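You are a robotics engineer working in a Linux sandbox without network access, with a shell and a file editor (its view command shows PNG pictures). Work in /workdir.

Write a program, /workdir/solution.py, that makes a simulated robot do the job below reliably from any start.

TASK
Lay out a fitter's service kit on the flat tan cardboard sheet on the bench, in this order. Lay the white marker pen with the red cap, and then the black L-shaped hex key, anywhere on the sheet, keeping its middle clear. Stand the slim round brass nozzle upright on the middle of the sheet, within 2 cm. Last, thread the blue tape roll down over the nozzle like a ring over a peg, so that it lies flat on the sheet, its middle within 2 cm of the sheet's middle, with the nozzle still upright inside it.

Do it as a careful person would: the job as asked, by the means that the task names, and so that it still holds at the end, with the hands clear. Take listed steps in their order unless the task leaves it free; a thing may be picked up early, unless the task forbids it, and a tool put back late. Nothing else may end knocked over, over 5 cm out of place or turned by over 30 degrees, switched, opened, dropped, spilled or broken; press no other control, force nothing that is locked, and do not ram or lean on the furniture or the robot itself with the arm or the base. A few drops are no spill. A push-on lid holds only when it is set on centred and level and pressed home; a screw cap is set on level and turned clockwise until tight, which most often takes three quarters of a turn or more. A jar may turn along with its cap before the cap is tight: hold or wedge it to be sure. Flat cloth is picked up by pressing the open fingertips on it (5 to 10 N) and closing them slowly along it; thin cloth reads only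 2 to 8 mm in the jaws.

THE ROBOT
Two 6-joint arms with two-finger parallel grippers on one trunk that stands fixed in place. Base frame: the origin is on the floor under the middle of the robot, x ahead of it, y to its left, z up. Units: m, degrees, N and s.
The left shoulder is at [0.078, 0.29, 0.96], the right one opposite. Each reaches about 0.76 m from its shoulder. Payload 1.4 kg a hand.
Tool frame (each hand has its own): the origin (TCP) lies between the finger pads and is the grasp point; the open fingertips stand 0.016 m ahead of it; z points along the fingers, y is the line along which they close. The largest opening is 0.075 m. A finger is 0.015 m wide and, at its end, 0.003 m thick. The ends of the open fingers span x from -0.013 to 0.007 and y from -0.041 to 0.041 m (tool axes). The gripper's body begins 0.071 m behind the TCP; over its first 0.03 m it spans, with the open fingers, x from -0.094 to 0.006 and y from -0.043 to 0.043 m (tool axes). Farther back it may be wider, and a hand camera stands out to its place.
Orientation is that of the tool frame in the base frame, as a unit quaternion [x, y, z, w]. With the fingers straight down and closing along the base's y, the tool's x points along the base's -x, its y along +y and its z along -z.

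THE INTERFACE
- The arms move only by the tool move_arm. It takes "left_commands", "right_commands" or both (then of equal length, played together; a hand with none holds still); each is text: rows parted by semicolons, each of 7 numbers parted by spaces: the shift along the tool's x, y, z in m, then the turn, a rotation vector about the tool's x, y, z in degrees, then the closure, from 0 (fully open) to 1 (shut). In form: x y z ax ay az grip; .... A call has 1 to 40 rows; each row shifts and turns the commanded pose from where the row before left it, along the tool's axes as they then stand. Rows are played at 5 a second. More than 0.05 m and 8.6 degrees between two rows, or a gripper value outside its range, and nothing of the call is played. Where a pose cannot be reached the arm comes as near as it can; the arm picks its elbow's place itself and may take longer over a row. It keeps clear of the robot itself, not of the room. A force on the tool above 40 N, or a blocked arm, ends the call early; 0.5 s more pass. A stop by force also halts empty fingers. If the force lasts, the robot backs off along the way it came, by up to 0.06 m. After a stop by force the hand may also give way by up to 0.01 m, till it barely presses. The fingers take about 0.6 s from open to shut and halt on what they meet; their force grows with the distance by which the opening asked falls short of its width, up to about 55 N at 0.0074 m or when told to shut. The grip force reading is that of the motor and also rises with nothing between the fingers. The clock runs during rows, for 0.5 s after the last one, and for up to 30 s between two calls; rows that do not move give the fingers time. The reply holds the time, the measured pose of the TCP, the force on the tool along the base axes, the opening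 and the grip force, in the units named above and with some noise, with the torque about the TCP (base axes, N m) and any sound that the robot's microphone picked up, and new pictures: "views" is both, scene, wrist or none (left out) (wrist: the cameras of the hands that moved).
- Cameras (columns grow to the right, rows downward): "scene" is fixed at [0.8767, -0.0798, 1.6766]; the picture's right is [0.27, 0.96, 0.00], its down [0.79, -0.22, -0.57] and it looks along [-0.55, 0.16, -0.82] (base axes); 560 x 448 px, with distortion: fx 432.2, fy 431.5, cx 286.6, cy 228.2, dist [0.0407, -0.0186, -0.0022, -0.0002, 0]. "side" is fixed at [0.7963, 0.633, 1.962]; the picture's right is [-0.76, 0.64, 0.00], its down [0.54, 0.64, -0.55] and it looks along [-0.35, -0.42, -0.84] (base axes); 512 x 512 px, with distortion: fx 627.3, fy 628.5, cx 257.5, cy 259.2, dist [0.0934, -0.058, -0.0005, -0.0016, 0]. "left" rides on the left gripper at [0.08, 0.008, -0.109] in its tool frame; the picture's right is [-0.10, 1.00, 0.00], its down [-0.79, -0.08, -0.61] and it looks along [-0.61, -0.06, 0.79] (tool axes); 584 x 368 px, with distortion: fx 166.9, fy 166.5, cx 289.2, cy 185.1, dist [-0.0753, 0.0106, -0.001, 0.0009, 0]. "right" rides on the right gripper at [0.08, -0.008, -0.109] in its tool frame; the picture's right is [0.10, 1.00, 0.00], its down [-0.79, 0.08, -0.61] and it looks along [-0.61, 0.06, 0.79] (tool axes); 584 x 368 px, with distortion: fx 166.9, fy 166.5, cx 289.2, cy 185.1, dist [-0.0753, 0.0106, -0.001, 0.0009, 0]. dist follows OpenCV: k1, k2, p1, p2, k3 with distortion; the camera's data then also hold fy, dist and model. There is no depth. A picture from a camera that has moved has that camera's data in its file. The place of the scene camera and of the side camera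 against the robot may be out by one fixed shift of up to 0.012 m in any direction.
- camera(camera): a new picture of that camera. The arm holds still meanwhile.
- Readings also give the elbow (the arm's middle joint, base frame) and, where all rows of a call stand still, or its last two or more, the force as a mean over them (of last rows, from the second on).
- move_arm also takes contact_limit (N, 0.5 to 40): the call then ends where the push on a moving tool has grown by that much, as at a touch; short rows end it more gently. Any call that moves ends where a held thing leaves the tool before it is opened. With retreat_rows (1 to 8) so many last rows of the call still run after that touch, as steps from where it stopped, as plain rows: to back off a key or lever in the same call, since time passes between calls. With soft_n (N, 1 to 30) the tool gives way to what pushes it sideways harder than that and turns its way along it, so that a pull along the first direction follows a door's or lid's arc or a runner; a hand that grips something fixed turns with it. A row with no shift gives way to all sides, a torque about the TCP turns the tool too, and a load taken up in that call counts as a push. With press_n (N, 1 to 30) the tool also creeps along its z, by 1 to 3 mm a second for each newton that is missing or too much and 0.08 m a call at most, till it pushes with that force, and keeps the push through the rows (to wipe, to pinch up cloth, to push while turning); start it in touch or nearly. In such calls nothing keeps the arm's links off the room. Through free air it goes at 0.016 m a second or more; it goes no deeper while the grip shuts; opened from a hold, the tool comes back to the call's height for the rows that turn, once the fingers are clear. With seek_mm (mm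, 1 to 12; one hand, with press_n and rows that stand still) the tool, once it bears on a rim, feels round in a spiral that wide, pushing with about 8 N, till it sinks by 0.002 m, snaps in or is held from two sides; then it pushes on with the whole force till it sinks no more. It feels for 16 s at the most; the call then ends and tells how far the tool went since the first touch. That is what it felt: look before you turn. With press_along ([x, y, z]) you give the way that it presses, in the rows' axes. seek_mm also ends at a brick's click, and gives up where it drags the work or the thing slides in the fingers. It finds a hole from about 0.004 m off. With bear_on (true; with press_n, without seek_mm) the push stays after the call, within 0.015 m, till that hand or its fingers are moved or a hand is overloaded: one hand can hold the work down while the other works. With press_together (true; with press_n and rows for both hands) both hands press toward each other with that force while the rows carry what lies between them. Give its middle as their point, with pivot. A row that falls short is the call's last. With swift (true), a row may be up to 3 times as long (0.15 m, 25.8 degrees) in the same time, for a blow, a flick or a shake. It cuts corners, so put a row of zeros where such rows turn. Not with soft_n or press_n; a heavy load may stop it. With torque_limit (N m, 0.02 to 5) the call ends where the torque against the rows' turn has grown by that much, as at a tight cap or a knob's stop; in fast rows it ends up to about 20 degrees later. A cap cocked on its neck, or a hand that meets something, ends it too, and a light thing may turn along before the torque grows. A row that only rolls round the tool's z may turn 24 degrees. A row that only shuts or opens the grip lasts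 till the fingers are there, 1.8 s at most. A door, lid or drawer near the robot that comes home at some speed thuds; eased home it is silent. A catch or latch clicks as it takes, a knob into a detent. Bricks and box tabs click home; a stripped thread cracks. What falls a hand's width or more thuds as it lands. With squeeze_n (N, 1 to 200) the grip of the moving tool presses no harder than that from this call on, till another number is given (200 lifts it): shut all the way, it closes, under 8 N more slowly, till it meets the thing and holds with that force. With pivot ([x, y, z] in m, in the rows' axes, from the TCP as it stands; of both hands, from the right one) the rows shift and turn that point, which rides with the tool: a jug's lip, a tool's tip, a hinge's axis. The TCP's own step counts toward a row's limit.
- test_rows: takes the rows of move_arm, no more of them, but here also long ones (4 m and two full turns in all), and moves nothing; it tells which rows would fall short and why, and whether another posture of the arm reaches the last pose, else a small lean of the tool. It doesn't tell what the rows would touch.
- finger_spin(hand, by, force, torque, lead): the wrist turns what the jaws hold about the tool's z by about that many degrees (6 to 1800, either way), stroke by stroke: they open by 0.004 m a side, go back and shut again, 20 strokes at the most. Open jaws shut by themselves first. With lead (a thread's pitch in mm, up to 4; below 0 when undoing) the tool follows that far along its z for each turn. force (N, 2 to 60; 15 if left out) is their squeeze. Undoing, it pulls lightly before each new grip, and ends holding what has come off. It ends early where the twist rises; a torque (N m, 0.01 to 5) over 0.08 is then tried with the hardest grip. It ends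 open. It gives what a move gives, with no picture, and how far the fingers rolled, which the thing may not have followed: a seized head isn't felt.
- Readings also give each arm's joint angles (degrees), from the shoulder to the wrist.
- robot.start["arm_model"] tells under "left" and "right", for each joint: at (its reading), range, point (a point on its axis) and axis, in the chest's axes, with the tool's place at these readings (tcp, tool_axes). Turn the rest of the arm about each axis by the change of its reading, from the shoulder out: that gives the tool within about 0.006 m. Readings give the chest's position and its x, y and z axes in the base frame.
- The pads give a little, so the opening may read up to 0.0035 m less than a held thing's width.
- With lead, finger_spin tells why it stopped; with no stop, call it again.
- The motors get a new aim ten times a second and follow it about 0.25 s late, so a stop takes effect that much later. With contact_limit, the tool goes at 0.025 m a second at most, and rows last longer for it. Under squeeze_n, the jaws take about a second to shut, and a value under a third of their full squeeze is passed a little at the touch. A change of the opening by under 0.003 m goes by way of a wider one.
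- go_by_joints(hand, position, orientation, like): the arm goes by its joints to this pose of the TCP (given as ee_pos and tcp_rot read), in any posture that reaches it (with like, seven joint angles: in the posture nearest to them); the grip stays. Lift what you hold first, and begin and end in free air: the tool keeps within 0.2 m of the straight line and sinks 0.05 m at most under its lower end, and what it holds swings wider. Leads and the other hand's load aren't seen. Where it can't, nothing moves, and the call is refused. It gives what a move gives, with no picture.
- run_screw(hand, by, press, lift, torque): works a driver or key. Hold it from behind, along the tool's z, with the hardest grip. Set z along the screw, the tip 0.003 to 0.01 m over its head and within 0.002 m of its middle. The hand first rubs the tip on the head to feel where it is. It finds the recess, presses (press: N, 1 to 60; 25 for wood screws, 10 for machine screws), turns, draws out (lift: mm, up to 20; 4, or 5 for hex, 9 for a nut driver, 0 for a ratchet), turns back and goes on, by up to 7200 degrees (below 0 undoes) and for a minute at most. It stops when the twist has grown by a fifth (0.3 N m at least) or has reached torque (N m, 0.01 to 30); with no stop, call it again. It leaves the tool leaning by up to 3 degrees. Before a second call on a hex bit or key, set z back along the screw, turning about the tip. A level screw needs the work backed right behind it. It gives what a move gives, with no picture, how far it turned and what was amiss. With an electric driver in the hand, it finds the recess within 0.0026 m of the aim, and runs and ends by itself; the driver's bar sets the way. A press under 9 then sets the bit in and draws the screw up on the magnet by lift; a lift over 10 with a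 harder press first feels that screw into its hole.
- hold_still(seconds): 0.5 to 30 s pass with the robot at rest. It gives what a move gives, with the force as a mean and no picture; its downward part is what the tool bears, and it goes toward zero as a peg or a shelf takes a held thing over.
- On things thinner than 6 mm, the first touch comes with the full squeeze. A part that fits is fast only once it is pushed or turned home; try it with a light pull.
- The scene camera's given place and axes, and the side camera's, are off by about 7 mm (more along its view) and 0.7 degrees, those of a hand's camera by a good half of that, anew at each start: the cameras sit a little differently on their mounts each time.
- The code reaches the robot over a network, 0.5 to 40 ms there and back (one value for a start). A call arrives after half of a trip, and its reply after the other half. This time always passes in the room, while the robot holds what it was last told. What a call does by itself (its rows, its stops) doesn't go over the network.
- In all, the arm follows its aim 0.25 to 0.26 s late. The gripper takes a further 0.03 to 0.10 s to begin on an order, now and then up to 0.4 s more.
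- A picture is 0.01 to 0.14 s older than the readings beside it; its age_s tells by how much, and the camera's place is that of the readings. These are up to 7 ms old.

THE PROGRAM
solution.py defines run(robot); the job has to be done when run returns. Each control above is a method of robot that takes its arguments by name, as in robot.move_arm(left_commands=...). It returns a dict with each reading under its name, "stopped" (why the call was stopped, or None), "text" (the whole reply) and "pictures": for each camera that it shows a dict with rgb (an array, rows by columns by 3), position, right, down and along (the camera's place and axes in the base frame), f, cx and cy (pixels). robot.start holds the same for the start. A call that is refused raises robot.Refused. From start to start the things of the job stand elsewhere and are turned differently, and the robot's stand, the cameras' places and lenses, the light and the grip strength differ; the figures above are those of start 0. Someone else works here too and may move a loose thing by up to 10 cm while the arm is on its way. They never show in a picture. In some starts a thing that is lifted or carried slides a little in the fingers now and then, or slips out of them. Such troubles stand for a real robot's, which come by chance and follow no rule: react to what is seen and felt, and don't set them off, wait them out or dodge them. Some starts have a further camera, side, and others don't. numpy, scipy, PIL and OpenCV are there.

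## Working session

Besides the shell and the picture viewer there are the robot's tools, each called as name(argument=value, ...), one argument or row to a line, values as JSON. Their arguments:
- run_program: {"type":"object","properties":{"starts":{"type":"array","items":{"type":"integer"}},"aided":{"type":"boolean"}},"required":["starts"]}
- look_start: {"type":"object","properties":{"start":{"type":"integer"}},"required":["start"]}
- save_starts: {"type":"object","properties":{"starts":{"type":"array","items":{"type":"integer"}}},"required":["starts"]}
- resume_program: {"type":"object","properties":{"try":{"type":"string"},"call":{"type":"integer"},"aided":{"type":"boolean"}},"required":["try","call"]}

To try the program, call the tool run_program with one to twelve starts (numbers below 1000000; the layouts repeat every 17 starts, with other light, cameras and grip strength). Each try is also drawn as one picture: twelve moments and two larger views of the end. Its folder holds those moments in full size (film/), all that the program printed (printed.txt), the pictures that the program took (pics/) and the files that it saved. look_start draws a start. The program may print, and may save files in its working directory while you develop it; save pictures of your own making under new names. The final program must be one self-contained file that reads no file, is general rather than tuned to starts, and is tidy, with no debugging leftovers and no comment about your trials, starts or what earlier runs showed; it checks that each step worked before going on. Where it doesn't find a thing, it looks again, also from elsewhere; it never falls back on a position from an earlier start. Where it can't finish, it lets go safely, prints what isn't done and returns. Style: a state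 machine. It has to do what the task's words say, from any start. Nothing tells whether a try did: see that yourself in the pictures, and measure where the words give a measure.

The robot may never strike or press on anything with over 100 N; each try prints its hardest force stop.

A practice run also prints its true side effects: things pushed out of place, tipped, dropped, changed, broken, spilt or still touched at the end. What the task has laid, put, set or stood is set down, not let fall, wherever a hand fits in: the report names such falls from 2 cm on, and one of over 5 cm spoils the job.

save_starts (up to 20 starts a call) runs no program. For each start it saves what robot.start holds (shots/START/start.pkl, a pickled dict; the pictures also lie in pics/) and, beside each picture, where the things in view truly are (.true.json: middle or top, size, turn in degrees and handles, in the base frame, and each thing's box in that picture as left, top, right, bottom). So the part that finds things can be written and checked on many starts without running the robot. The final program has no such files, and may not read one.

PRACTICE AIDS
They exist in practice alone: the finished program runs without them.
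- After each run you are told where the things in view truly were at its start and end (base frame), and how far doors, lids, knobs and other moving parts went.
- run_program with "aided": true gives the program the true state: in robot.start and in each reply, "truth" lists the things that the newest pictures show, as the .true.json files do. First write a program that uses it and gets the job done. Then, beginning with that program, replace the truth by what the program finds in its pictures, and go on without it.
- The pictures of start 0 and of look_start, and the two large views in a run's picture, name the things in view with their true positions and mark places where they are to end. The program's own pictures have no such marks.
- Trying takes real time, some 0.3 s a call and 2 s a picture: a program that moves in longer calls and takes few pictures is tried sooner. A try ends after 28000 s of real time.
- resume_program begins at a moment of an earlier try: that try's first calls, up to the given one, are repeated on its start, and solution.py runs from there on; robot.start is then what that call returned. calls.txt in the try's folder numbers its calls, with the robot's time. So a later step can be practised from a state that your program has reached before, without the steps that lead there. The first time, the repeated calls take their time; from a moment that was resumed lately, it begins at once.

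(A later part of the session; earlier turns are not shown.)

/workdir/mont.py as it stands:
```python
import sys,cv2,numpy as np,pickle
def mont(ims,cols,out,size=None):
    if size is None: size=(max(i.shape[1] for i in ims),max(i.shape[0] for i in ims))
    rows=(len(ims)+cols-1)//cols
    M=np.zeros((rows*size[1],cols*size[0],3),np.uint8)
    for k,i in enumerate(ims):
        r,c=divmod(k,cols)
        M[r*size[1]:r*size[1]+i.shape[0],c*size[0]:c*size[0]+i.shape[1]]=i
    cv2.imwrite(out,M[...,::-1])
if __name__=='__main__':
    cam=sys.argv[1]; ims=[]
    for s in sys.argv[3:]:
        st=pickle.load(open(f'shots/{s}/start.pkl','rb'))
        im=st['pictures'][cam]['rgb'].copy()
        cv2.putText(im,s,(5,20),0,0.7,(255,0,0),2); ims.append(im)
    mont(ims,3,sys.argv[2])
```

View /workdir/v/a.png

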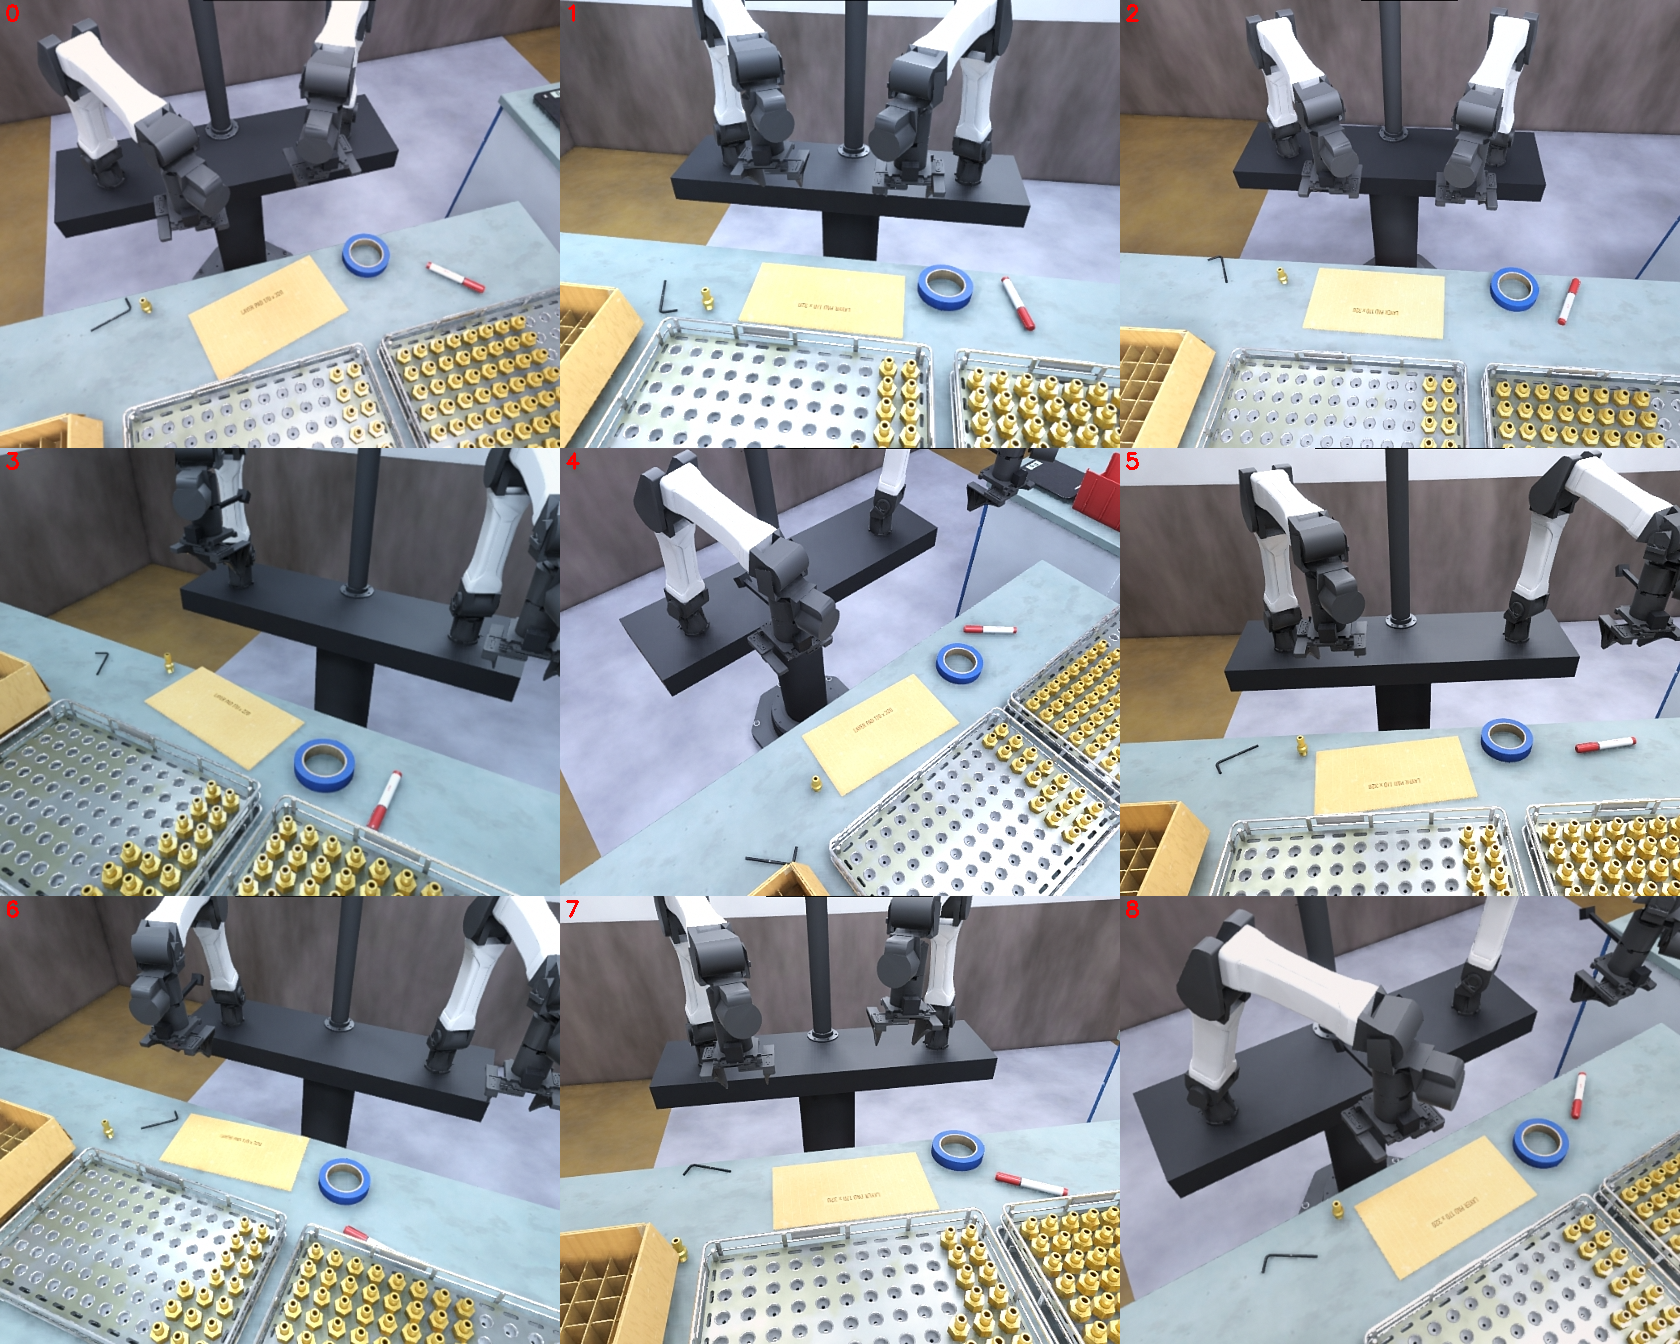

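View /workdir/v/b.png

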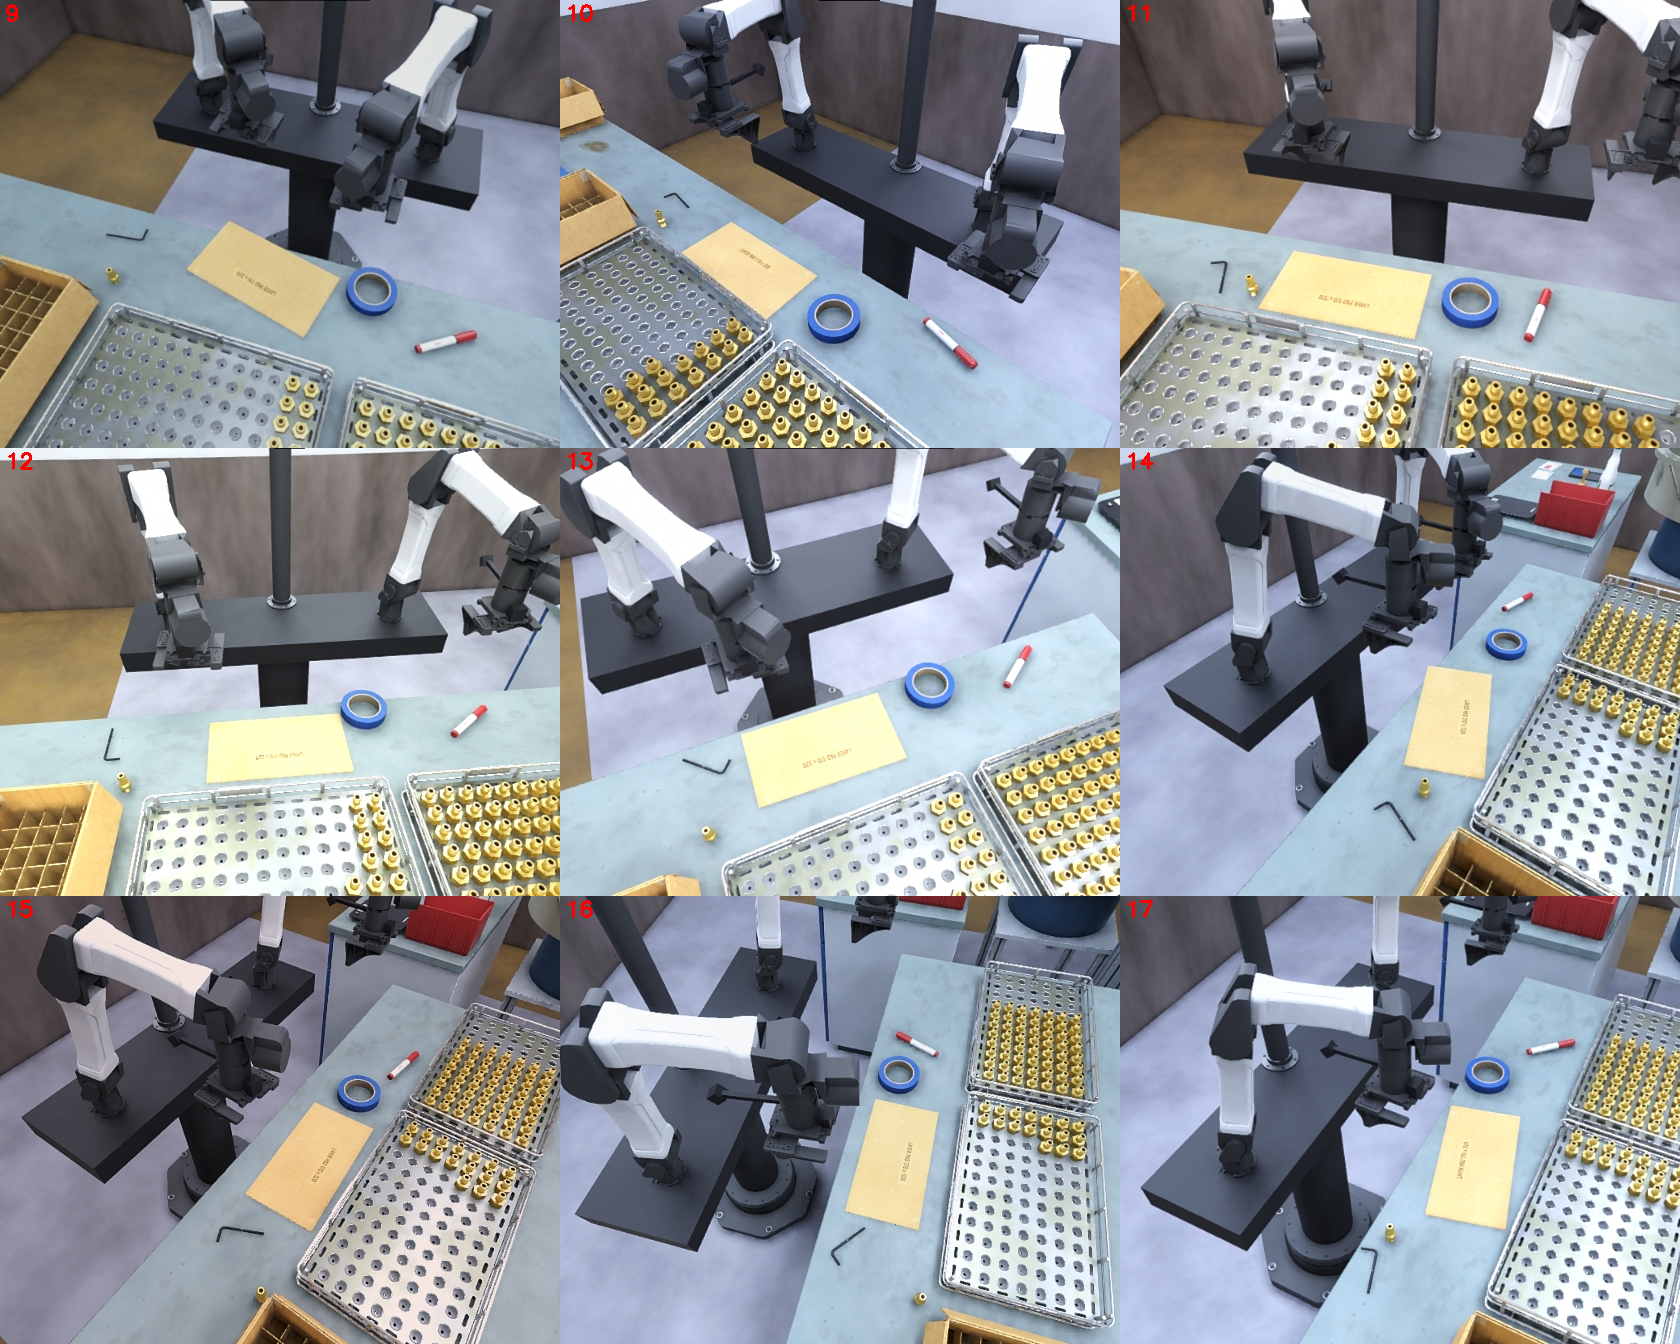

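```bash
cd /workdir && python3 mont.py right v/a.png 0 1 4 6 7 9 12 13 15 16 18 19; python3 mont.py side v/b.png 4 6 7 9 12 15 16 3 10; python3 mont.py left v/c.png 0 1 3 4 5 6 8 10 12
```

```text
(no output)
```

View /workdir/v/a.png

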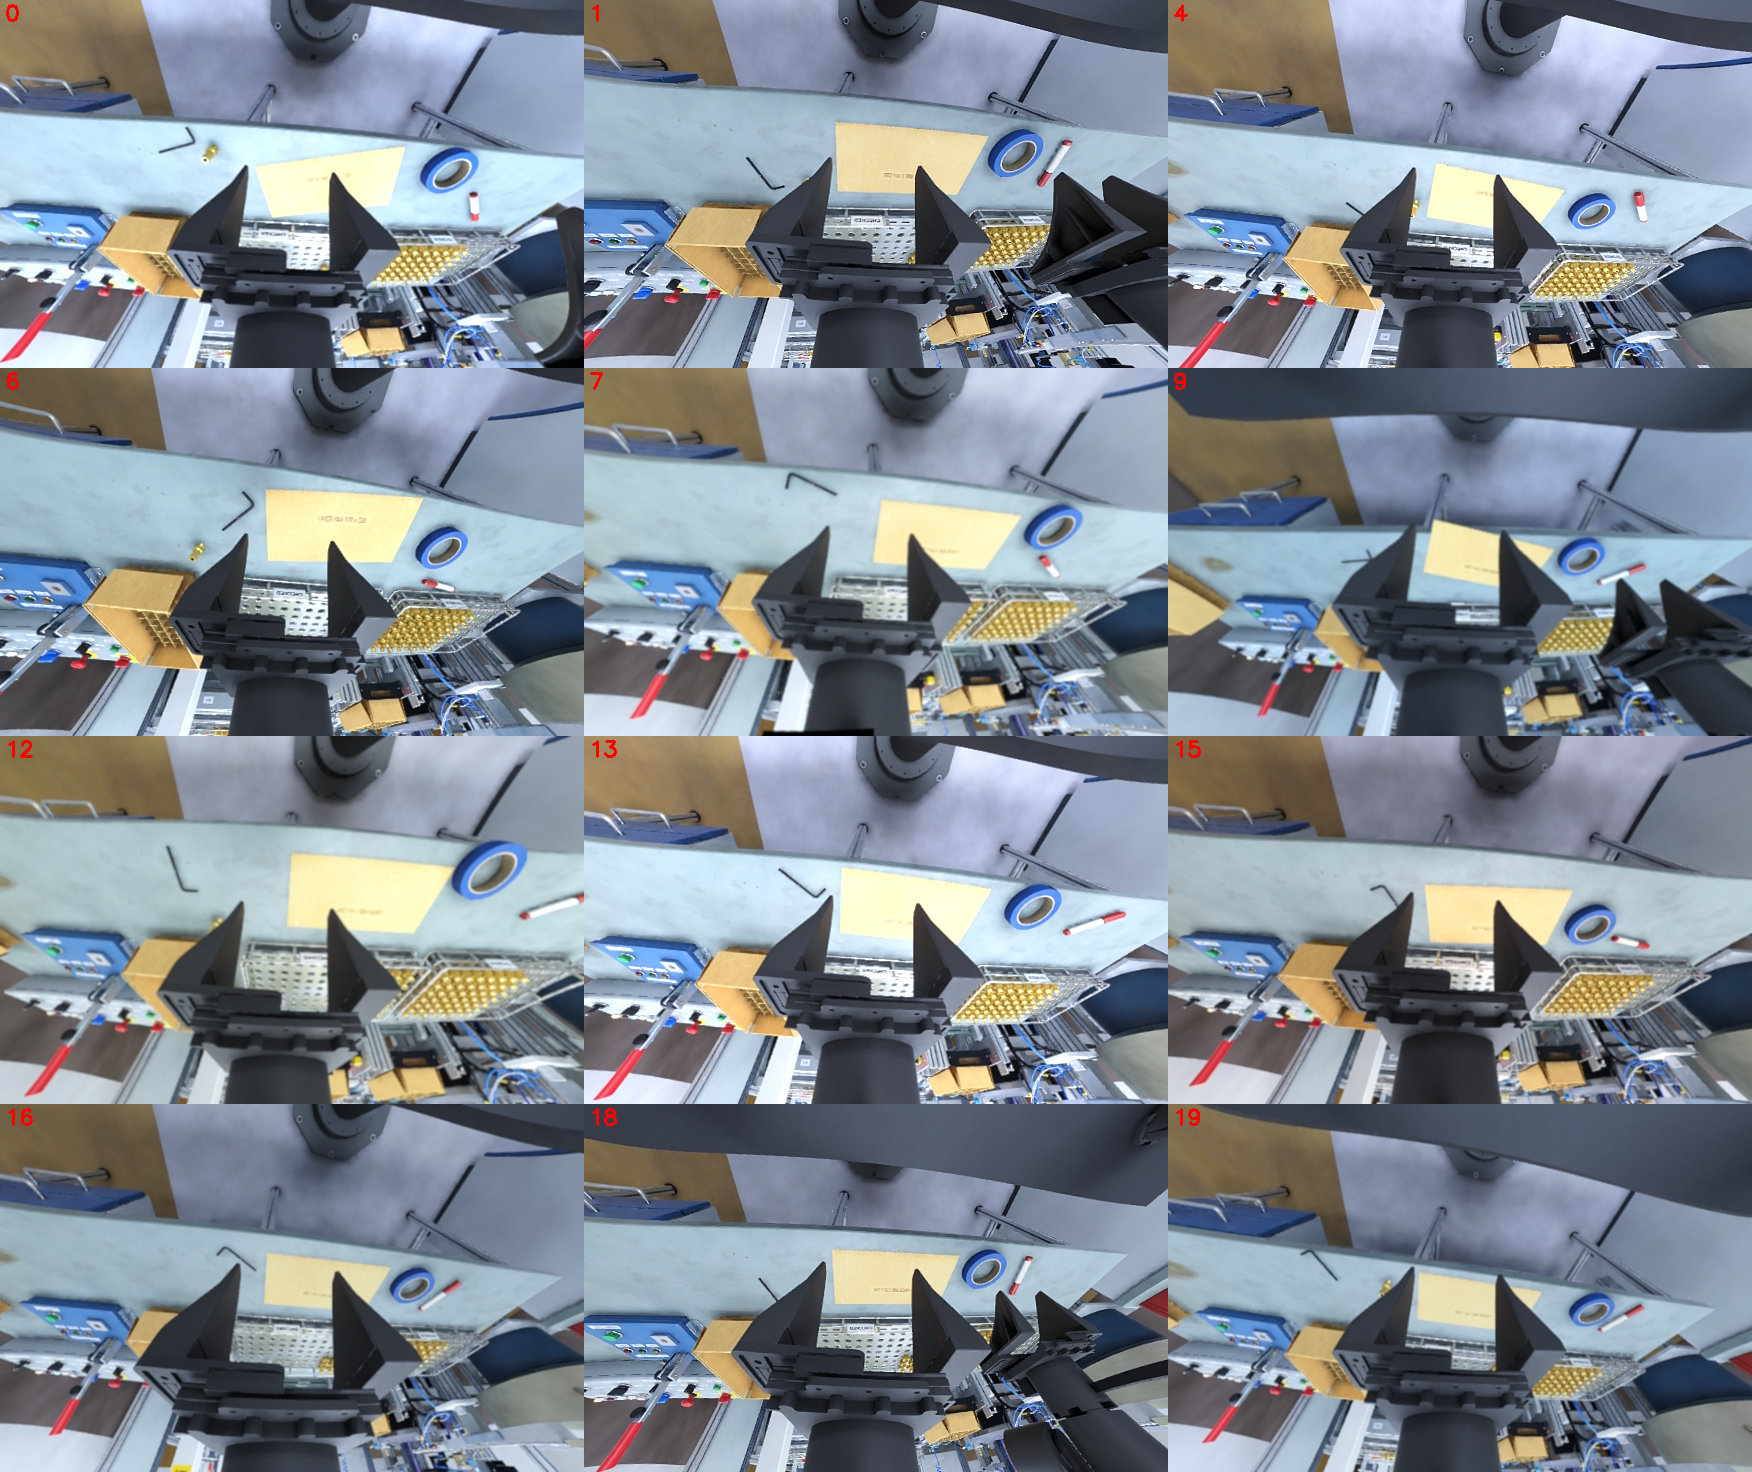

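View /workdir/v/b.png

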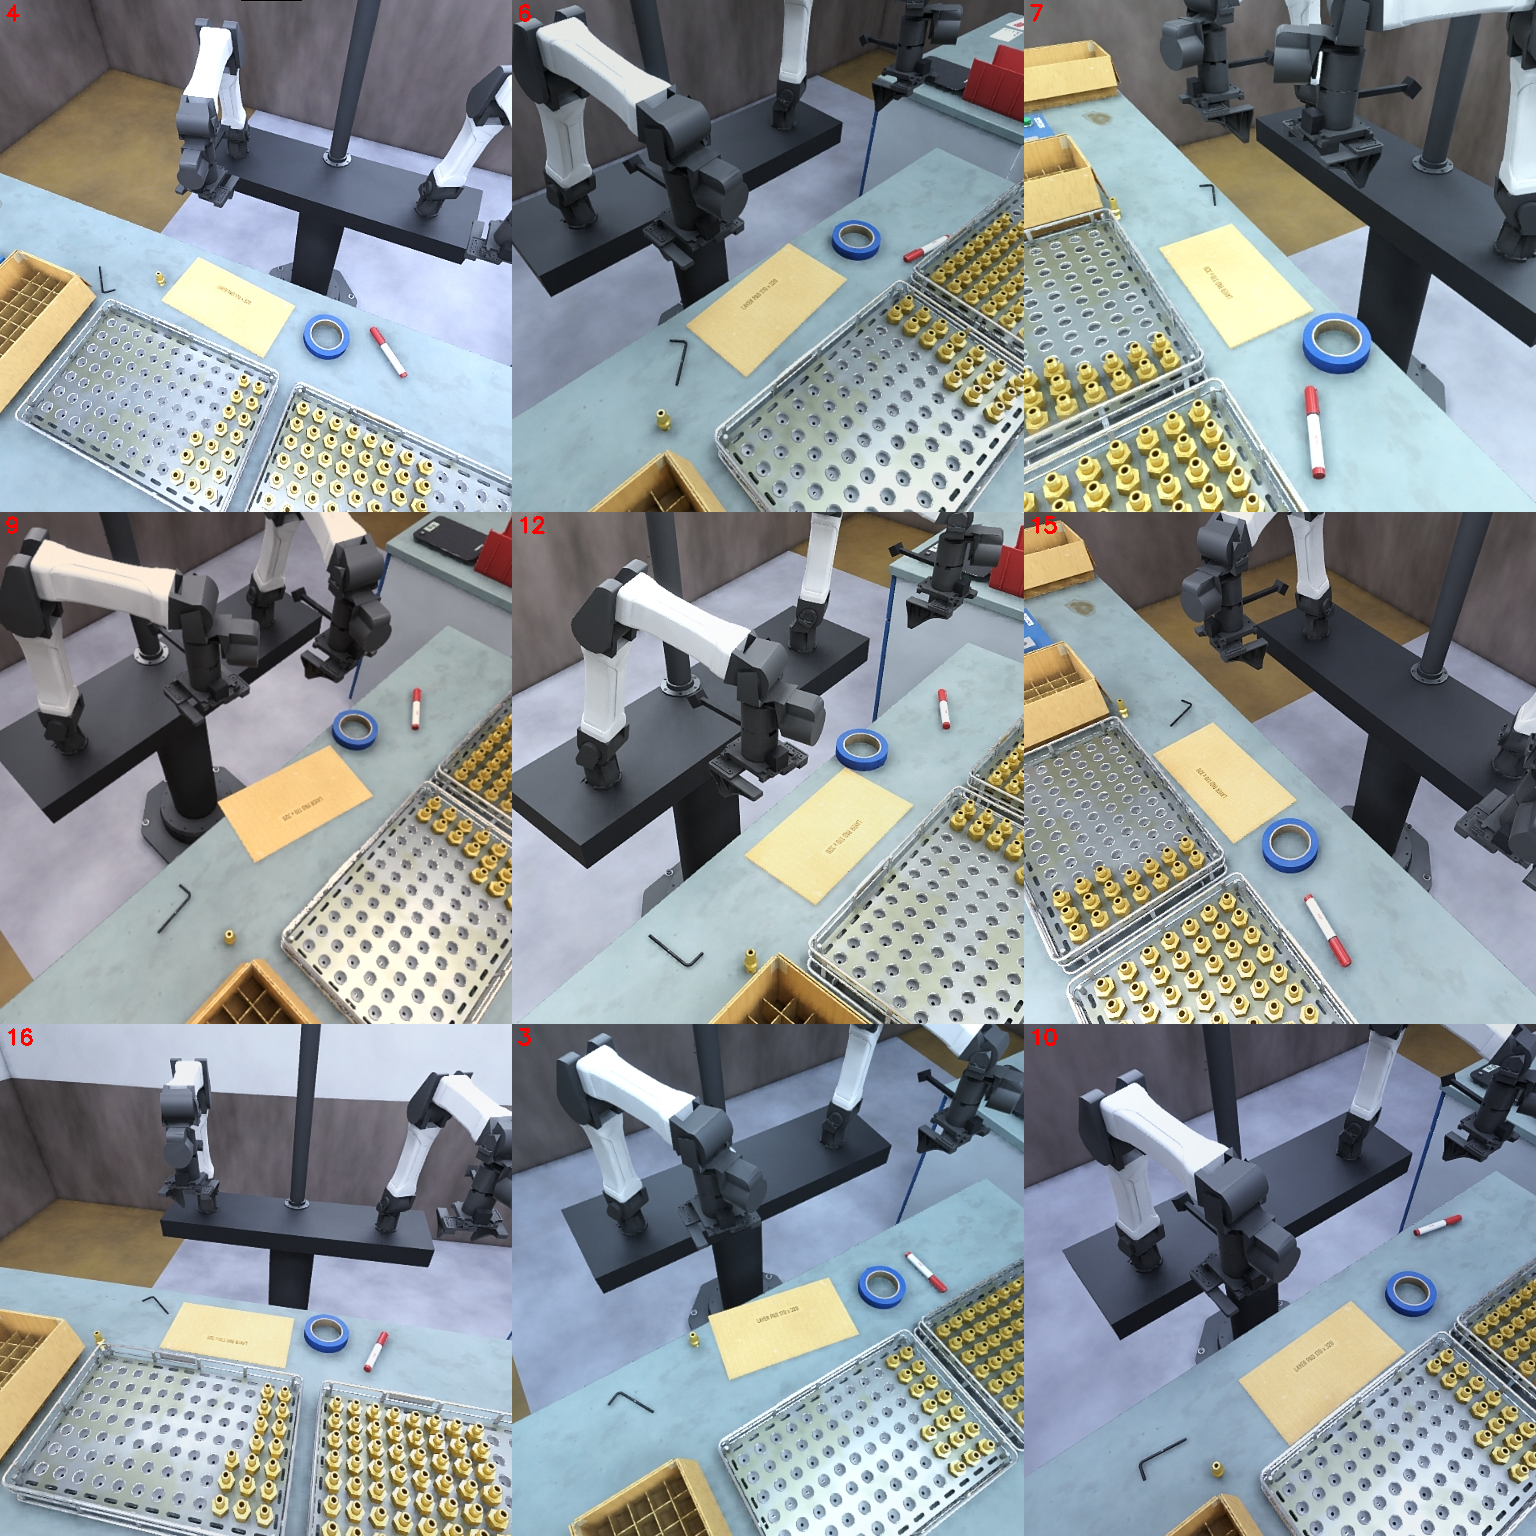

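```bash
cd /workdir && cat > solution.py <<'E'
import numpy as np, pickle
from scipy.spatial.transform import Rotation as Rot
DOWN=np.diag([-1.,1,-1])
def ori(yaw,tilt=0):
    return Rot.from_euler('z',yaw,degrees=True).as_matrix()@Rot.from_euler('y',-tilt,degrees=True).as_matrix()@DOWN
LOG=[]
class Arm:
    def __init__(s,robot,side):
        s.r=robot;s.side=side;s.last=robot.start
        s.p=np.array(robot.start[side+'_ee_pos']);s.R=Rot.from_quat(robot.start[side+'_tcp_rot']).as_matrix();s.g=0
    def go(s,p,R=None,g=None,step=0.03,hold=0,tag='',**kw):
        R=s.R if R is None else R; g=s.g if g is None else g
        p=np.array(p,float);rv=Rot.from_matrix(s.R.T@R).as_rotvec(degrees=True)
        n=max(1,int(np.ceil(max(np.linalg.norm(p-s.p)/step,np.linalg.norm(rv)/7))))
        rows=[];Rc=s.R
        for i in range(n):
            d=Rc.T@(p-s.p)/n
            rows.append(' '.join('%.6f'%v for v in [*d,*(rv/n),g]));Rc=Rc@Rot.from_rotvec(rv/n,degrees=True).as_matrix()
        rows+=['0 0 0 0 0 0 %.4f'%g]*hold
        o=s.r.move_arm(**{s.side+'_commands':';'.join(rows)},**kw)
        s.p=p;s.R=R;s.g=g;s.last=o
        m=np.array(o[s.side+'_ee_pos']);Rm=Rot.from_quat(o[s.side+'_tcp_rot']).as_matrix()
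        print(tag,s.side,'t',o['time_s'],'cmd',p.round(4),'err',((m-p)*1000).round(1),'rot',Rot.from_matrix(Rm@R.T).as_rotvec(degrees=True).round(1),'F',o[s.side+'_contact_force'],'gap',o[s.side+'_finger_gap'],o['stopped'])
        LOG.append(dict(side=s.side,p=p,R=R,o=o,tag=tag))
        return o
def run(robot):
    print([a for a in dir(robot) if not a.startswith('_')])
    L=Arm(robot,'left');R=Arm(robot,'right')
    for A,B,sg in((R,L,-1),(L,R,1)):
        B.go([0.28,-sg*0.45,1.0],ori(0))
        o=A.go(A.p,tag='zero');A.go(A.p,tag='zero')
        for p,yaw,t in [((0.45,0.05,0.95),0,0),((0.5,0.05,0.9),0,0),((0.52,0.0,0.85),-30,0),((0.47,0.0,0.85),-60,0),((0.47,0.0,0.85),-90,0),((0.5,0.0,0.9),30,0),((0.52,0.0,0.9),0,25),((0.5,0.25,0.92),0,0),((0.42,0.25,0.9),-50,0),((0.42,0.25,0.9),50,0),((0.56,0.3,0.95),0,25),((0.42,0.4,0.92),0,0)]:
            o=A.go([p[0],sg*p[1],p[2]],ori(sg*yaw,t),hold=2,views='wrist',tag='look')
        print(o['text']);print(list(o))
        A.go([0.47,sg*0.05,0.86],ori(0),g=1)
        A.go([0.47,sg*0.05,0.81],views='both',hold=2)
        for k in range(16):
            A.go(A.p-[0,0,0.003],hold=2,tag='down')
        A.go(A.p,views='both')
        for k in range(6):
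            A.go(A.p+[0,0,0.005],hold=2,tag='up')
        A.go([0.47,sg*0.05,0.82])
        o=A.go([0.47,sg*0.05,0.75],contact_limit=4,step=0.004,tag='guard');print(o['text'])
        A.go(A.p,tag='zero')
        A.go(A.p+[0,0,0.05],tag='up')
        A.go(A.p+[0,0,0.1],tag='up',g=0)
        A.p=np.array(A.last[A.side+'_ee_pos'])
    pickle.dump((robot.start,LOG),open('log.pkl','wb'))
E
```

```text
(no output)
```

run_program(
  starts=[0],
  aided=true,
)

```text
start 0: the program ran to its end; ended at 138 s after 90 calls; force stops 0; side effects: none; picture: runs/002_start0/film.png
truly, at the start (base frame, m): marker pen middle [0.51, 0.437, 0.769], turned 44.0 degrees; corrugated layer pad middle [0.474, -0.006, 0.761], turned -166.0 degrees; hex key middle [0.379, -0.35, 0.762], turned 108.0 degrees; brass nozzle middle [0.391, -0.266, 0.785], turned -83.0 degrees; masking tape middle [0.397, 0.258, 0.772], turned -6.0 degrees; brass fitting middle [0.66, 0.122, 0.807], turned -26.0 degrees; brass fitting middle [0.659, 0.086, 0.807], turned -139.0 degrees; brass fitting middle [0.66, 0.228, 0.807], turned 157.0 degrees; brass fitting middle [0.659, 0.264, 0.807], turned -80.0 degrees; brass fitting middle [0.66, 0.301, 0.807], turned 157.0 degrees; brass fitting middle [0.696, 0.123, 0.807], turned -150.0 degrees
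truly, at the end (base frame, m): marker pen middle [0.51, 0.437, 0.769], turned 44.0 degrees; corrugated layer pad middle [0.474, -0.006, 0.761], turned -166.0 degrees; hex key middle [0.379, -0.35, 0.762], turned 108.0 degrees; brass nozzle middle [0.391, -0.266, 0.785], turned -83.0 degrees; masking tape middle [0.397, 0.258, 0.772], turned -6.0 degrees; brass fitting middle [0.66, 0.122, 0.807], turned -26.0 degrees; brass fitting middle [0.659, 0.086, 0.807], turned -139.0 degrees; brass fitting middle [0.66, 0.228, 0.807], turned 157.0 degrees; brass fitting middle [0.696, 0.123, 0.807], turned -150.0 degrees; brass fitting middle [0.659, 0.264, 0.807], turned -80.0 degrees; brass fitting middle [0.697, 0.086, 0.807], turned 159.0 degrees; brass fitting middle [0.696, 0.227, 0.807], turned 28.0 degrees; brass fitting middle [0.66, 0.301, 0.807], turned 157.0 degrees; brass fitting middle [0.696, 0.264, 0.807], turned 85.0 degrees; brass fitting middle [0.733, 0.122, 0.807], turned 160.0 degrees; brass fitting middle [0.733, 0.086, 0.807], turned -142.0 degrees
truly, parts that move: bench carton front flap turns from 0 (shut) to 240 (open) degrees: 258 at the start, 258 to 258 on the way, 258 at the end; bench carton left flap turns from 0 (shut) to 240 (open) degrees: 255 at the start, 255 to 255 on the way, 255 at the end
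cmd [0.47  0.05  0.762] err [-63.5  70.1  59. ] rot [-1.3 -0.5 30.3] F [-0.6, 0.2, 1.2] gap 0.0 None
up left t 126.7 cmd [0.47  0.05  0.767] err [-64.5  70.5  54.3] rot [-1.2 -0.2 30.1] F [-1.8, -0.1, 0.1] gap 0.0 None
up left t 127.8 cmd [0.47  0.05  0.772] err [-67.8  72.   50.9] rot [-0.5  0.6 30.3] F [-2.3, 2.2, -0.2] gap 0.0 None
up left t 128.9 cmd [0.47  0.05  0.777] err [-67.6  71.9  48.6] rot [-0.5  0.7 30.3] F [-2.1, 0.7, -0.9] gap 0.0 None
up left t 130.0 cmd [0.47  0.05  0.782] err [-68.1  71.9  46.8] rot [-0.1  1.  30.2] F [0.1, 0.7, -2.0] gap 0.0 None
up left t 131.1 cmd [0.47  0.05  0.787] err [-67.8  72.   46.9] rot [-0.2  1.  30.2] F [0.3, 0.2, -1.9] gap 0.0 None
up left t 132.2 cmd [0.47  0.05  0.792] err [-68.8  72.3  45.6] rot [-0.1  1.2 30.2] F [0.4, 1.1, -2.4] gap 0.0 None
 left t 132.9 cmd [0.47 0.05 0.82] err [-68.   71.3  46.5] rot [-0.2  0.9 30.1] F [1.2, -0.6, -1.4] gap 0.0 None
guard left t 134.6 cmd [0.47 0.05 0.75] err [-67.9  72.  110.1] rot [-0.2  0.5 30.1] F [-3.2, 1.5, -1.1] gap 0.0 stopped in row 6 (left hand): the force on the tool changed by as much as was asked; the commanded pose now lies on the row's line, as far along as the tool got
time_s: 134.6
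left_ee_pos: [0.4021, 0.122, 0.8601]
left_tcp_rot: [-0.26, 0.966, -0.002, -0.004]
left_contact_force: [-3.2, 1.5, -1.1]
left_wrist_torque: [-0.03, -0.04, -0.05]
left_finger_gap: 0.0
left_finger_force: 40.9
left_joint angles: [22.1, 35.0, 0.0, 86.4, 58.8, 89.5, 52.2]
left_elbow: [0.218, 0.2369, 1.1754]
right_ee_pos: [0.1436, -0.3746, 0.9957]
right_tcp_rot: [0.211, 0.977, 0.0, 0.004]
right_contact_force: [-0.2, 0.6, 0.0]
right_wrist_torque: [0.01, -0.03, -0.02]
right_finger_gap: 0.0748
right_finger_force: 0.1
right_joint angles: [-37.1, -26.2, 0.0, 121.0, 84.8, 89.8, -12.7]
right_elbow: [-0.0189, -0.2408, 1.196]
left joints allow a turn about the tool's z of: [180.0, -60.0]
chest position: [0.0001, 0.0, 0.9601]
chest axes: [[1.0, 0.0, 0.0], [0.0, 1.0, 0.0], [0.0, 0.0, 1.0]]
stopped in row 6 (left hand): the force on the tool changed by as much as was asked; the commanded pose now lies on the row's line, as far along as the tool got
zero left t 135.3 cmd [0.47 0.05 0.75] err [-67.8  72.1 110.2] rot [-0.3  0.5 30.1] F [-0.4, 0.5, -1.7] gap 0.0 None
up left t 136.2 cmd [0.47 0.05 0.8 ] err [-68.1  72.4 103.9] rot [ 0.   0.8 30.1] F [-4.4, 1.1, -2.8] gap 0.0 None
up left t 137.7 cmd [0.47 0.05 0.9 ] err [-67.1  71.7  92.2] rot [-0.3 -0.1 30.3] F [7.9, -2.8, 3.7] gap 0.0749 None
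```

```bash
cd /workdir && ls runs/* && cut -c1-200 runs/002_start0/printed.txt | head -100; head -20 runs/002_start0/calls.txt | cut -c1-200
```

```text
calls.txt
film
film.png
log.pkl
pics
printed.txt
solution.py
['Refused', 'start']
 left t 2.8 cmd [0.28 0.45 1.  ] err [-4.9  0.5  0.8] rot [0.1 0.7 0.2] F [-3.6, -0.9, -3.2] gap 0.075 None
zero right t 3.5 cmd [ 0.3132 -0.1151  0.9667] err [0.1 0.  0. ] rot [0. 0. 0.] F [0.4, -1.2, -0.1] gap 0.0749 None
zero right t 4.2 cmd [ 0.3132 -0.1151  0.9667] err [ 0.1 -0.1  0. ] rot [0. 0. 0.] F [-0.4, 0.4, -0.2] gap 0.0749 None
look right t 5.7 cmd [ 0.45 -0.05  0.95] err [-38.7 -16.1   5.8] rot [ 0.2 -0.5  0.1] F [-6.2, -4.0, -2.0] gap 0.0749 None
look right t 6.9 cmd [ 0.5  -0.05  0.9 ] err [-47.2 -18.3  12.8] rot [ 0.3 -0.9 -0.1] F [9.1, 5.6, 2.6] gap 0.0749 None
look right t 7.8 cmd [ 0.52 -0.    0.85] err [-63.3 -63.7  52.5] rot [  0.7  -1.  -24.6] F [-6.9, -4.6, -1.3] gap 0.0749 None
look right t 9.8 cmd [ 0.47 -0.    0.85] err [-59.  -42.3  42.5] rot [  0.    0.  -24.4] F [6.4, 5.0, 1.1] gap 0.0749 None
look right t 11.7 cmd [ 0.47 -0.    0.85] err [-59.  -42.   43.6] rot [ -0.2   0.2 -24.9] F [3.8, 3.0, 0.2] gap 0.0749 None
look right t 16.2 cmd [ 0.5 -0.   0.9] err [-64.2 -50.8  43.1] rot [ -0.   -0.1 -23.5] F [6.5, 2.5, 1.8] gap 0.0749 None
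look right t 18.3 cmd [ 0.52 -0.    0.9 ] err [-64.6 -61.3  44.1] rot [  0.6   0.2 -24.4] F [4.9, 3.5, 1.5] gap 0.0749 None
look right t 21.1 cmd [ 0.5  -0.25  0.92] err [-162.6  -32.2   45. ] rot [  0.2  -0.8 -24.4] F [3.7, 0.3, -0.5] gap 0.0749 None
look right t 23.6 cmd [ 0.42 -0.25  0.9 ] err [-157.2    0.9   45.3] rot [  0.7  -0.2 -24.8] F [2.1, 0.2, 1.9] gap 0.0749 None
look right t 27.5 cmd [ 0.42 -0.25  0.9 ] err [-156.1    2.5   45. ] rot [  0.5  -0.9 -23.6] F [3.0, 0.1, 0.0] gap 0.0749 None
look right t 30.0 cmd [ 0.56 -0.3   0.95] err [-195.7  -50.3   45.3] rot [  0.4  -0.3 -24.2] F [-2.5, 1.3, -1.5] gap 0.0749 None
look right t 32.1 cmd [ 0.42 -0.4   0.92] err [-215.9   13.    43.5] rot [  0.2  -0.8 -24. ] F [3.7, 0.5, 1.6] gap 0.0749 None
time_s: 32.1
left_ee_pos: [0.2765, 0.4508, 1.0013]
left_tcp_rot: [-0.002, 1.0, 0.001, -0.004]
left_contact_force: [-1.3, -0.9, -1.8]
left_mean force: [-1.9, -1.24, -0.82]
left_wrist_torque: [0.04, 0.08, 0.06]
left_finger_gap: 0.075
left_finger_force: 0.1
left_joint angles: [-29.9, 6.7, 0.0, 92.7, 80.9, 90.3, -29.7]
left_elbow: [0.101, 0.327, 1.2206]
right_ee_pos: [0.2041, -0.387, 0.9635]
right_tcp_rot: [0.208, 0.978, 0.002, 0.007]
right_contact_force: [3.7, 0.5, 1.6]
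right_mean force: [3.02, -1.05, 1.63]
right_wrist_torque: [-0.06, 0.01, -0.07]
right_finger_gap: 0.0749
right_finger_force: 0.1
right_joint angles: [-30.0, -13.7, 0.0, 120.3, 72.8, 89.6, -6.0]
right_elbow: [0.0225, -0.2794, 1.2173]
right joints allow a turn about the tool's z of: [140.0, -120.0]
chest position: [0.0001, 0.0, 0.9601]
chest axes: [[1.0, 0.0, 0.0], [0.0, 1.0, 0.0], [0.0, 0.0, 1.0]]
['stopped', 'text', 'time_s', 'left_ee_pos', 'left_tcp_rot', 'left_contact_force', 'left_mean force', 'left_wrist_torque', 'left_finger_gap', 'left_finger_force', 'left_joint angles', 'left_elbow', 'r
 right t 35.0 cmd [ 0.47 -0.05  0.86] err [-80.3 -36.9  50.3] rot [  1.2  -0.5 -24.3] F [-6.6, -4.5, -1.6] gap 0.0 None
 right t 36.4 cmd [ 0.47 -0.05  0.81] err [-76.7 -32.9  54. ] rot [  1.3  -0.7 -24.2] F [0.7, 0.1, 1.8] gap 0.0 None
down right t 37.5 cmd [ 0.47  -0.05   0.807] err [-77.6 -33.4  53.9] rot [  1.3  -0.6 -24.2] F [0.6, -0.2, 2.5] gap 0.0 None
down right t 38.6 cmd [ 0.47  -0.05   0.804] err [-77.7 -33.7  53.9] rot [  1.3  -0.6 -24.2] F [-0.9, -0.7, 1.2] gap 0.0 None
down right t 39.7 cmd [ 0.47  -0.05   0.801] err [-76.8 -33.5  53.9] rot [  1.3  -0.7 -24.2] F [0.2, -0.3, 2.2] gap 0.0 None
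down right t 40.8 cmd [ 0.47  -0.05   0.798] err [-76.6 -33.   54.2] rot [  1.4  -0.7 -24.4] F [0.4, 0.5, 1.2] gap 0.0 None
down right t 41.9 cmd [ 0.47  -0.05   0.795] err [-77.7 -33.5  54. ] rot [  1.3  -0.6 -24.3] F [0.4, 0.6, 1.2] gap 0.0 None
down right t 43.0 cmd [ 0.47  -0.05   0.792] err [-77.4 -33.6  53.1] rot [  1.3  -0.6 -24.3] F [0.2, -0.1, 2.4] gap 0.0 None
down right t 44.1 cmd [ 0.47  -0.05   0.789] err [-77.7 -33.6  53.1] rot [  1.3  -0.7 -24.3] F [0.4, -0.7, 1.3] gap 0.0 None
down right t 45.3 cmd [ 0.47  -0.05   0.786] err [-77.9 -33.7  53.6] rot [  1.3  -0.7 -24.3] F [-0.3, 0.7, 1.3] gap 0.0 None
down right t 46.4 cmd [ 0.47  -0.05   0.783] err [-78.  -33.7  53.5] rot [  1.3  -0.7 -24.3] F [-0.1, -0.3, 2.1] gap 0.0 None
down right t 47.5 cmd [ 0.47 -0.05  0.78] err [-78.6 -33.7  53.3] rot [  1.2  -0.6 -24.2] F [-0.5, -0.6, 0.8] gap 0.0 None
down right t 48.6 cmd [ 0.47  -0.05   0.777] err [-78.2 -33.7  52.2] rot [  1.2  -0.6 -24.2] F [-0.7, -1.1, 2.0] gap 0.0 None
down right t 49.7 cmd [ 0.47  -0.05   0.774] err [-78.1 -33.4  52.2] rot [  1.2  -0.6 -24.2] F [2.2, 1.3, 0.1] gap 0.0 None
down right t 50.8 cmd [ 0.47  -0.05   0.771] err [-77.  -33.2  53.6] rot [  1.2  -0.7 -24.2] F [-0.3, 0.5, 1.4] gap 0.0 None
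down right t 52.0 cmd [ 0.47  -0.05   0.768] err [-76.9 -33.3  54. ] rot [  1.2  -0.7 -24.2] F [0.3, 0.3, 1.4] gap 0.0 None
down right t 53.1 cmd [ 0.47  -0.05   0.765] err [-77.2 -33.1  54.1] rot [  1.3  -0.7 -24.2] F [-0.8, 0.6, 1.3] gap 0.0 None
down right t 54.2 cmd [ 0.47  -0.05   0.762] err [-77.3 -33.5  54. ] rot [  1.3  -0.7 -24.2] F [-0.6, 0.1, 1.8] gap 0.0 None
 right t 54.9 cmd [ 0.47  -0.05   0.762] err [-77.3 -33.5  53.9] rot [  1.3  -0.7 -24.2] F [0.4, 0.1, 1.9] gap 0.0 None
up right t 56.0 cmd [ 0.47  -0.05   0.767] err [-79.  -34.6  49.4] rot [  0.9  -0.3 -24.2] F [-2.6, -1.6, 0.0] gap 0.0 None
up right t 57.1 cmd [ 0.47  -0.05   0.772] err [-81.  -35.7  45. ] rot [  0.6   0.1 -24.2] F [-0.2, -0.8, -1.0] gap 0.0 None
up right t 58.2 cmd [ 0.47  -0.05   0.777] err [-82.5 -36.4  42. ] rot [  0.3   0.5 -24.3] F [-0.8, -0.6, -2.5] gap 0.0 None
up right t 59.4 cmd [ 0.47  -0.05   0.782] err [-83.1 -36.   39.8] rot [  0.1   0.7 -24.2] F [0.5, -0.3, -1.0] gap 0.0 None
up right t 60.5 cmd [ 0.47  -0.05   0.787] err [-82.8 -35.9  41.4] rot [  0.1   0.7 -24.2] F [0.9, -0.4, -1.9] gap 0.0 None
up right t 61.6 cmd [ 0.47  -0.05   0.792] err [-83.7 -36.5  41.5] rot [  0.1   0.7 -24.2] F [-0.9, -0.5, -3.1] gap 0.0 None
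 right t 62.3 cmd [ 0.47 -0.05  0.82] err [-81.5 -35.7  40.9] rot [  0.3   0.5 -24.2] F [0.7, 0.1, -2.0] gap 0.0 None
guard right t 65.4 cmd [ 0.47 -0.05  0.75] err [-80.8 -35.   78.2] rot [  0.7   0.1 -24.2] F [0.4, 1.3, -0.5] gap 0.0 stopped in row 13 (right hand): the force on the tool changed by as much as was as
time_s: 65.4
left_ee_pos: [0.2769, 0.4512, 1.0016]
left_tcp_rot: [-0.002, 1.0, 0.002, -0.003]
left_contact_force: [0.6, 0.1, 0.1]
left_wrist_torque: [0.03, 0.01, -0.03]
left_finger_gap: 0.075
left_finger_force: 0.0
left_joint angles: [-29.9, 6.8, 0.0, 92.6, 80.9, 90.4, -29.7]
left_elbow: [0.1046, 0.3233, 1.2221]
right_ee_pos: [0.3892, -0.085, 0.8282]
right_tcp_rot: [0.21, 0.978, 0.006, -0.001]
right_contact_force: [0.4, 1.3, -0.5]
right_wrist_torque: [0.04, 0.0, 0.01]
right_finger_gap: 0.0
right_finger_force: 40.5
right_joint angles: [27.8, 38.5, 0.0, 88.1, 52.9, 89.5, 52.1]
right_elbow: [0.2219, -0.2162, 1.1663]
right joints allow a turn about the tool's z of: [60.0, -180.0]
chest position: [0.0001, 0.0, 0.9601]
chest axes: [[1.0, 0.0, 0.0], [0.0, 1.0, 0.0], [0.0, 0.0, 1.0]]
stopped in row 13 (right hand): the force on the tool changed by as much as was asked; the commanded pose now lies on the row's line, as far along as the tool got
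zero right t 66.1 cmd [ 0.47 -0.05  0.75] err [-80.6 -35.3  78.2] rot [  0.7   0.  -24.2] F [1.4, 0.3, -1.2] gap 0.0 None
up right t 67.0 cmd [ 0.47 -0.05  0.8 ] err [-81.4 -36.4  73.6] rot [  0.5   0.3 -24.3] F [-1.4, -0.3, -3.0] gap 0.0 None
up right t 68.3 cmd [ 0.47 -0.05  0.9 ] err [-80.3 -36.8  79.4] rot [  0.6  -0.5 -24.2] F [-5.2, -4.0, -3.7] gap 0.0748 None
 right t 71.5 cmd [ 0.28 -0.45  1.  ] err [-135.6   74.9   -3.6] rot [ -0.1  -0.6 -24.4] F [2.0, 0.6, 0.3] gap 0.0748 None
zero left t 72.2 cmd [0.28 0.45 1.  ] err [-3.   1.2  1.6] rot [0.2 0.3 0.2] F [0.5, -0.5, 0.2] gap 0.075 None
zero left t 72.9 cmd [0.28 0.45 1.  ] err [-3.   1.2  1.6] rot [0.2 0.3 0.2] F [0.0, -0.2, 0.3] gap 0.075 None
look left t 76.2 cmd [0.45 0.05 0.95] err [-25.1  50.1   7.8] rot [-0.5  0.1 -0.1] F [-5.4, 3.2, -1.6] gap 0.075 None
look left t 77.7 cmd [0.5  0.05 0.9 ] err [-30.4  50.5   9.6] rot [-0.5 -0.3  0.3] F [-2.4, 0.6, 0.2] gap 0.075 None
look left t 78.4 cmd [0.52 0.   0.85] err [-50.4 100.5  59.5] rot [-0.5 -0.2 30.3] F [-1.7, -0.2, 1.0] gap 0.075 None
look left t 80.3 cmd [0.47 0.   0.85] err [-40.1  79.3  47.9] rot [ 0.2  0.4 30.7] F [6.6, -4.1, 0.7] gap 0.075 None
look left t 82.3 cmd [0.47 0.   0.85] err [-40.6  80.4  47.6] rot [ 0.5  0.5 30.9] F [-0.7, 0.4, 0.0] gap 0.075 None
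look left t 86.8 cmd [0.5 0.  0.9] err [-44.8  93.4  47.9] rot [ 0.2  0.4 29.5] F [1.3, -1.9, -0.1] gap 0.075 None
look left t 88.9 cmd [0.52 0.   0.9 ] err [-47.9 104.2  48.4] rot [-0.1  0.7 30.9] F [4.2, -2.4, 2.0] gap 0.075 None
1 2.8 s move_arm
2 3.5 s move_arm
3 4.2 s move_arm
4 5.7 s move_arm
5 6.9 s move_arm
6 7.8 s move_arm
7 9.8 s move_arm
8 11.7 s move_arm
9 16.2 s move_arm
10 18.3 s move_arm
11 21.1 s move_arm
12 23.6 s move_arm
13 27.5 s move_arm
14 30.0 s move_arm
15 32.1 s move_arm
16 35.0 s move_arm
17 36.4 s move_arm
18 37.5 s move_arm
19 38.6 s move_arm
20 39.7 s move_arm
```

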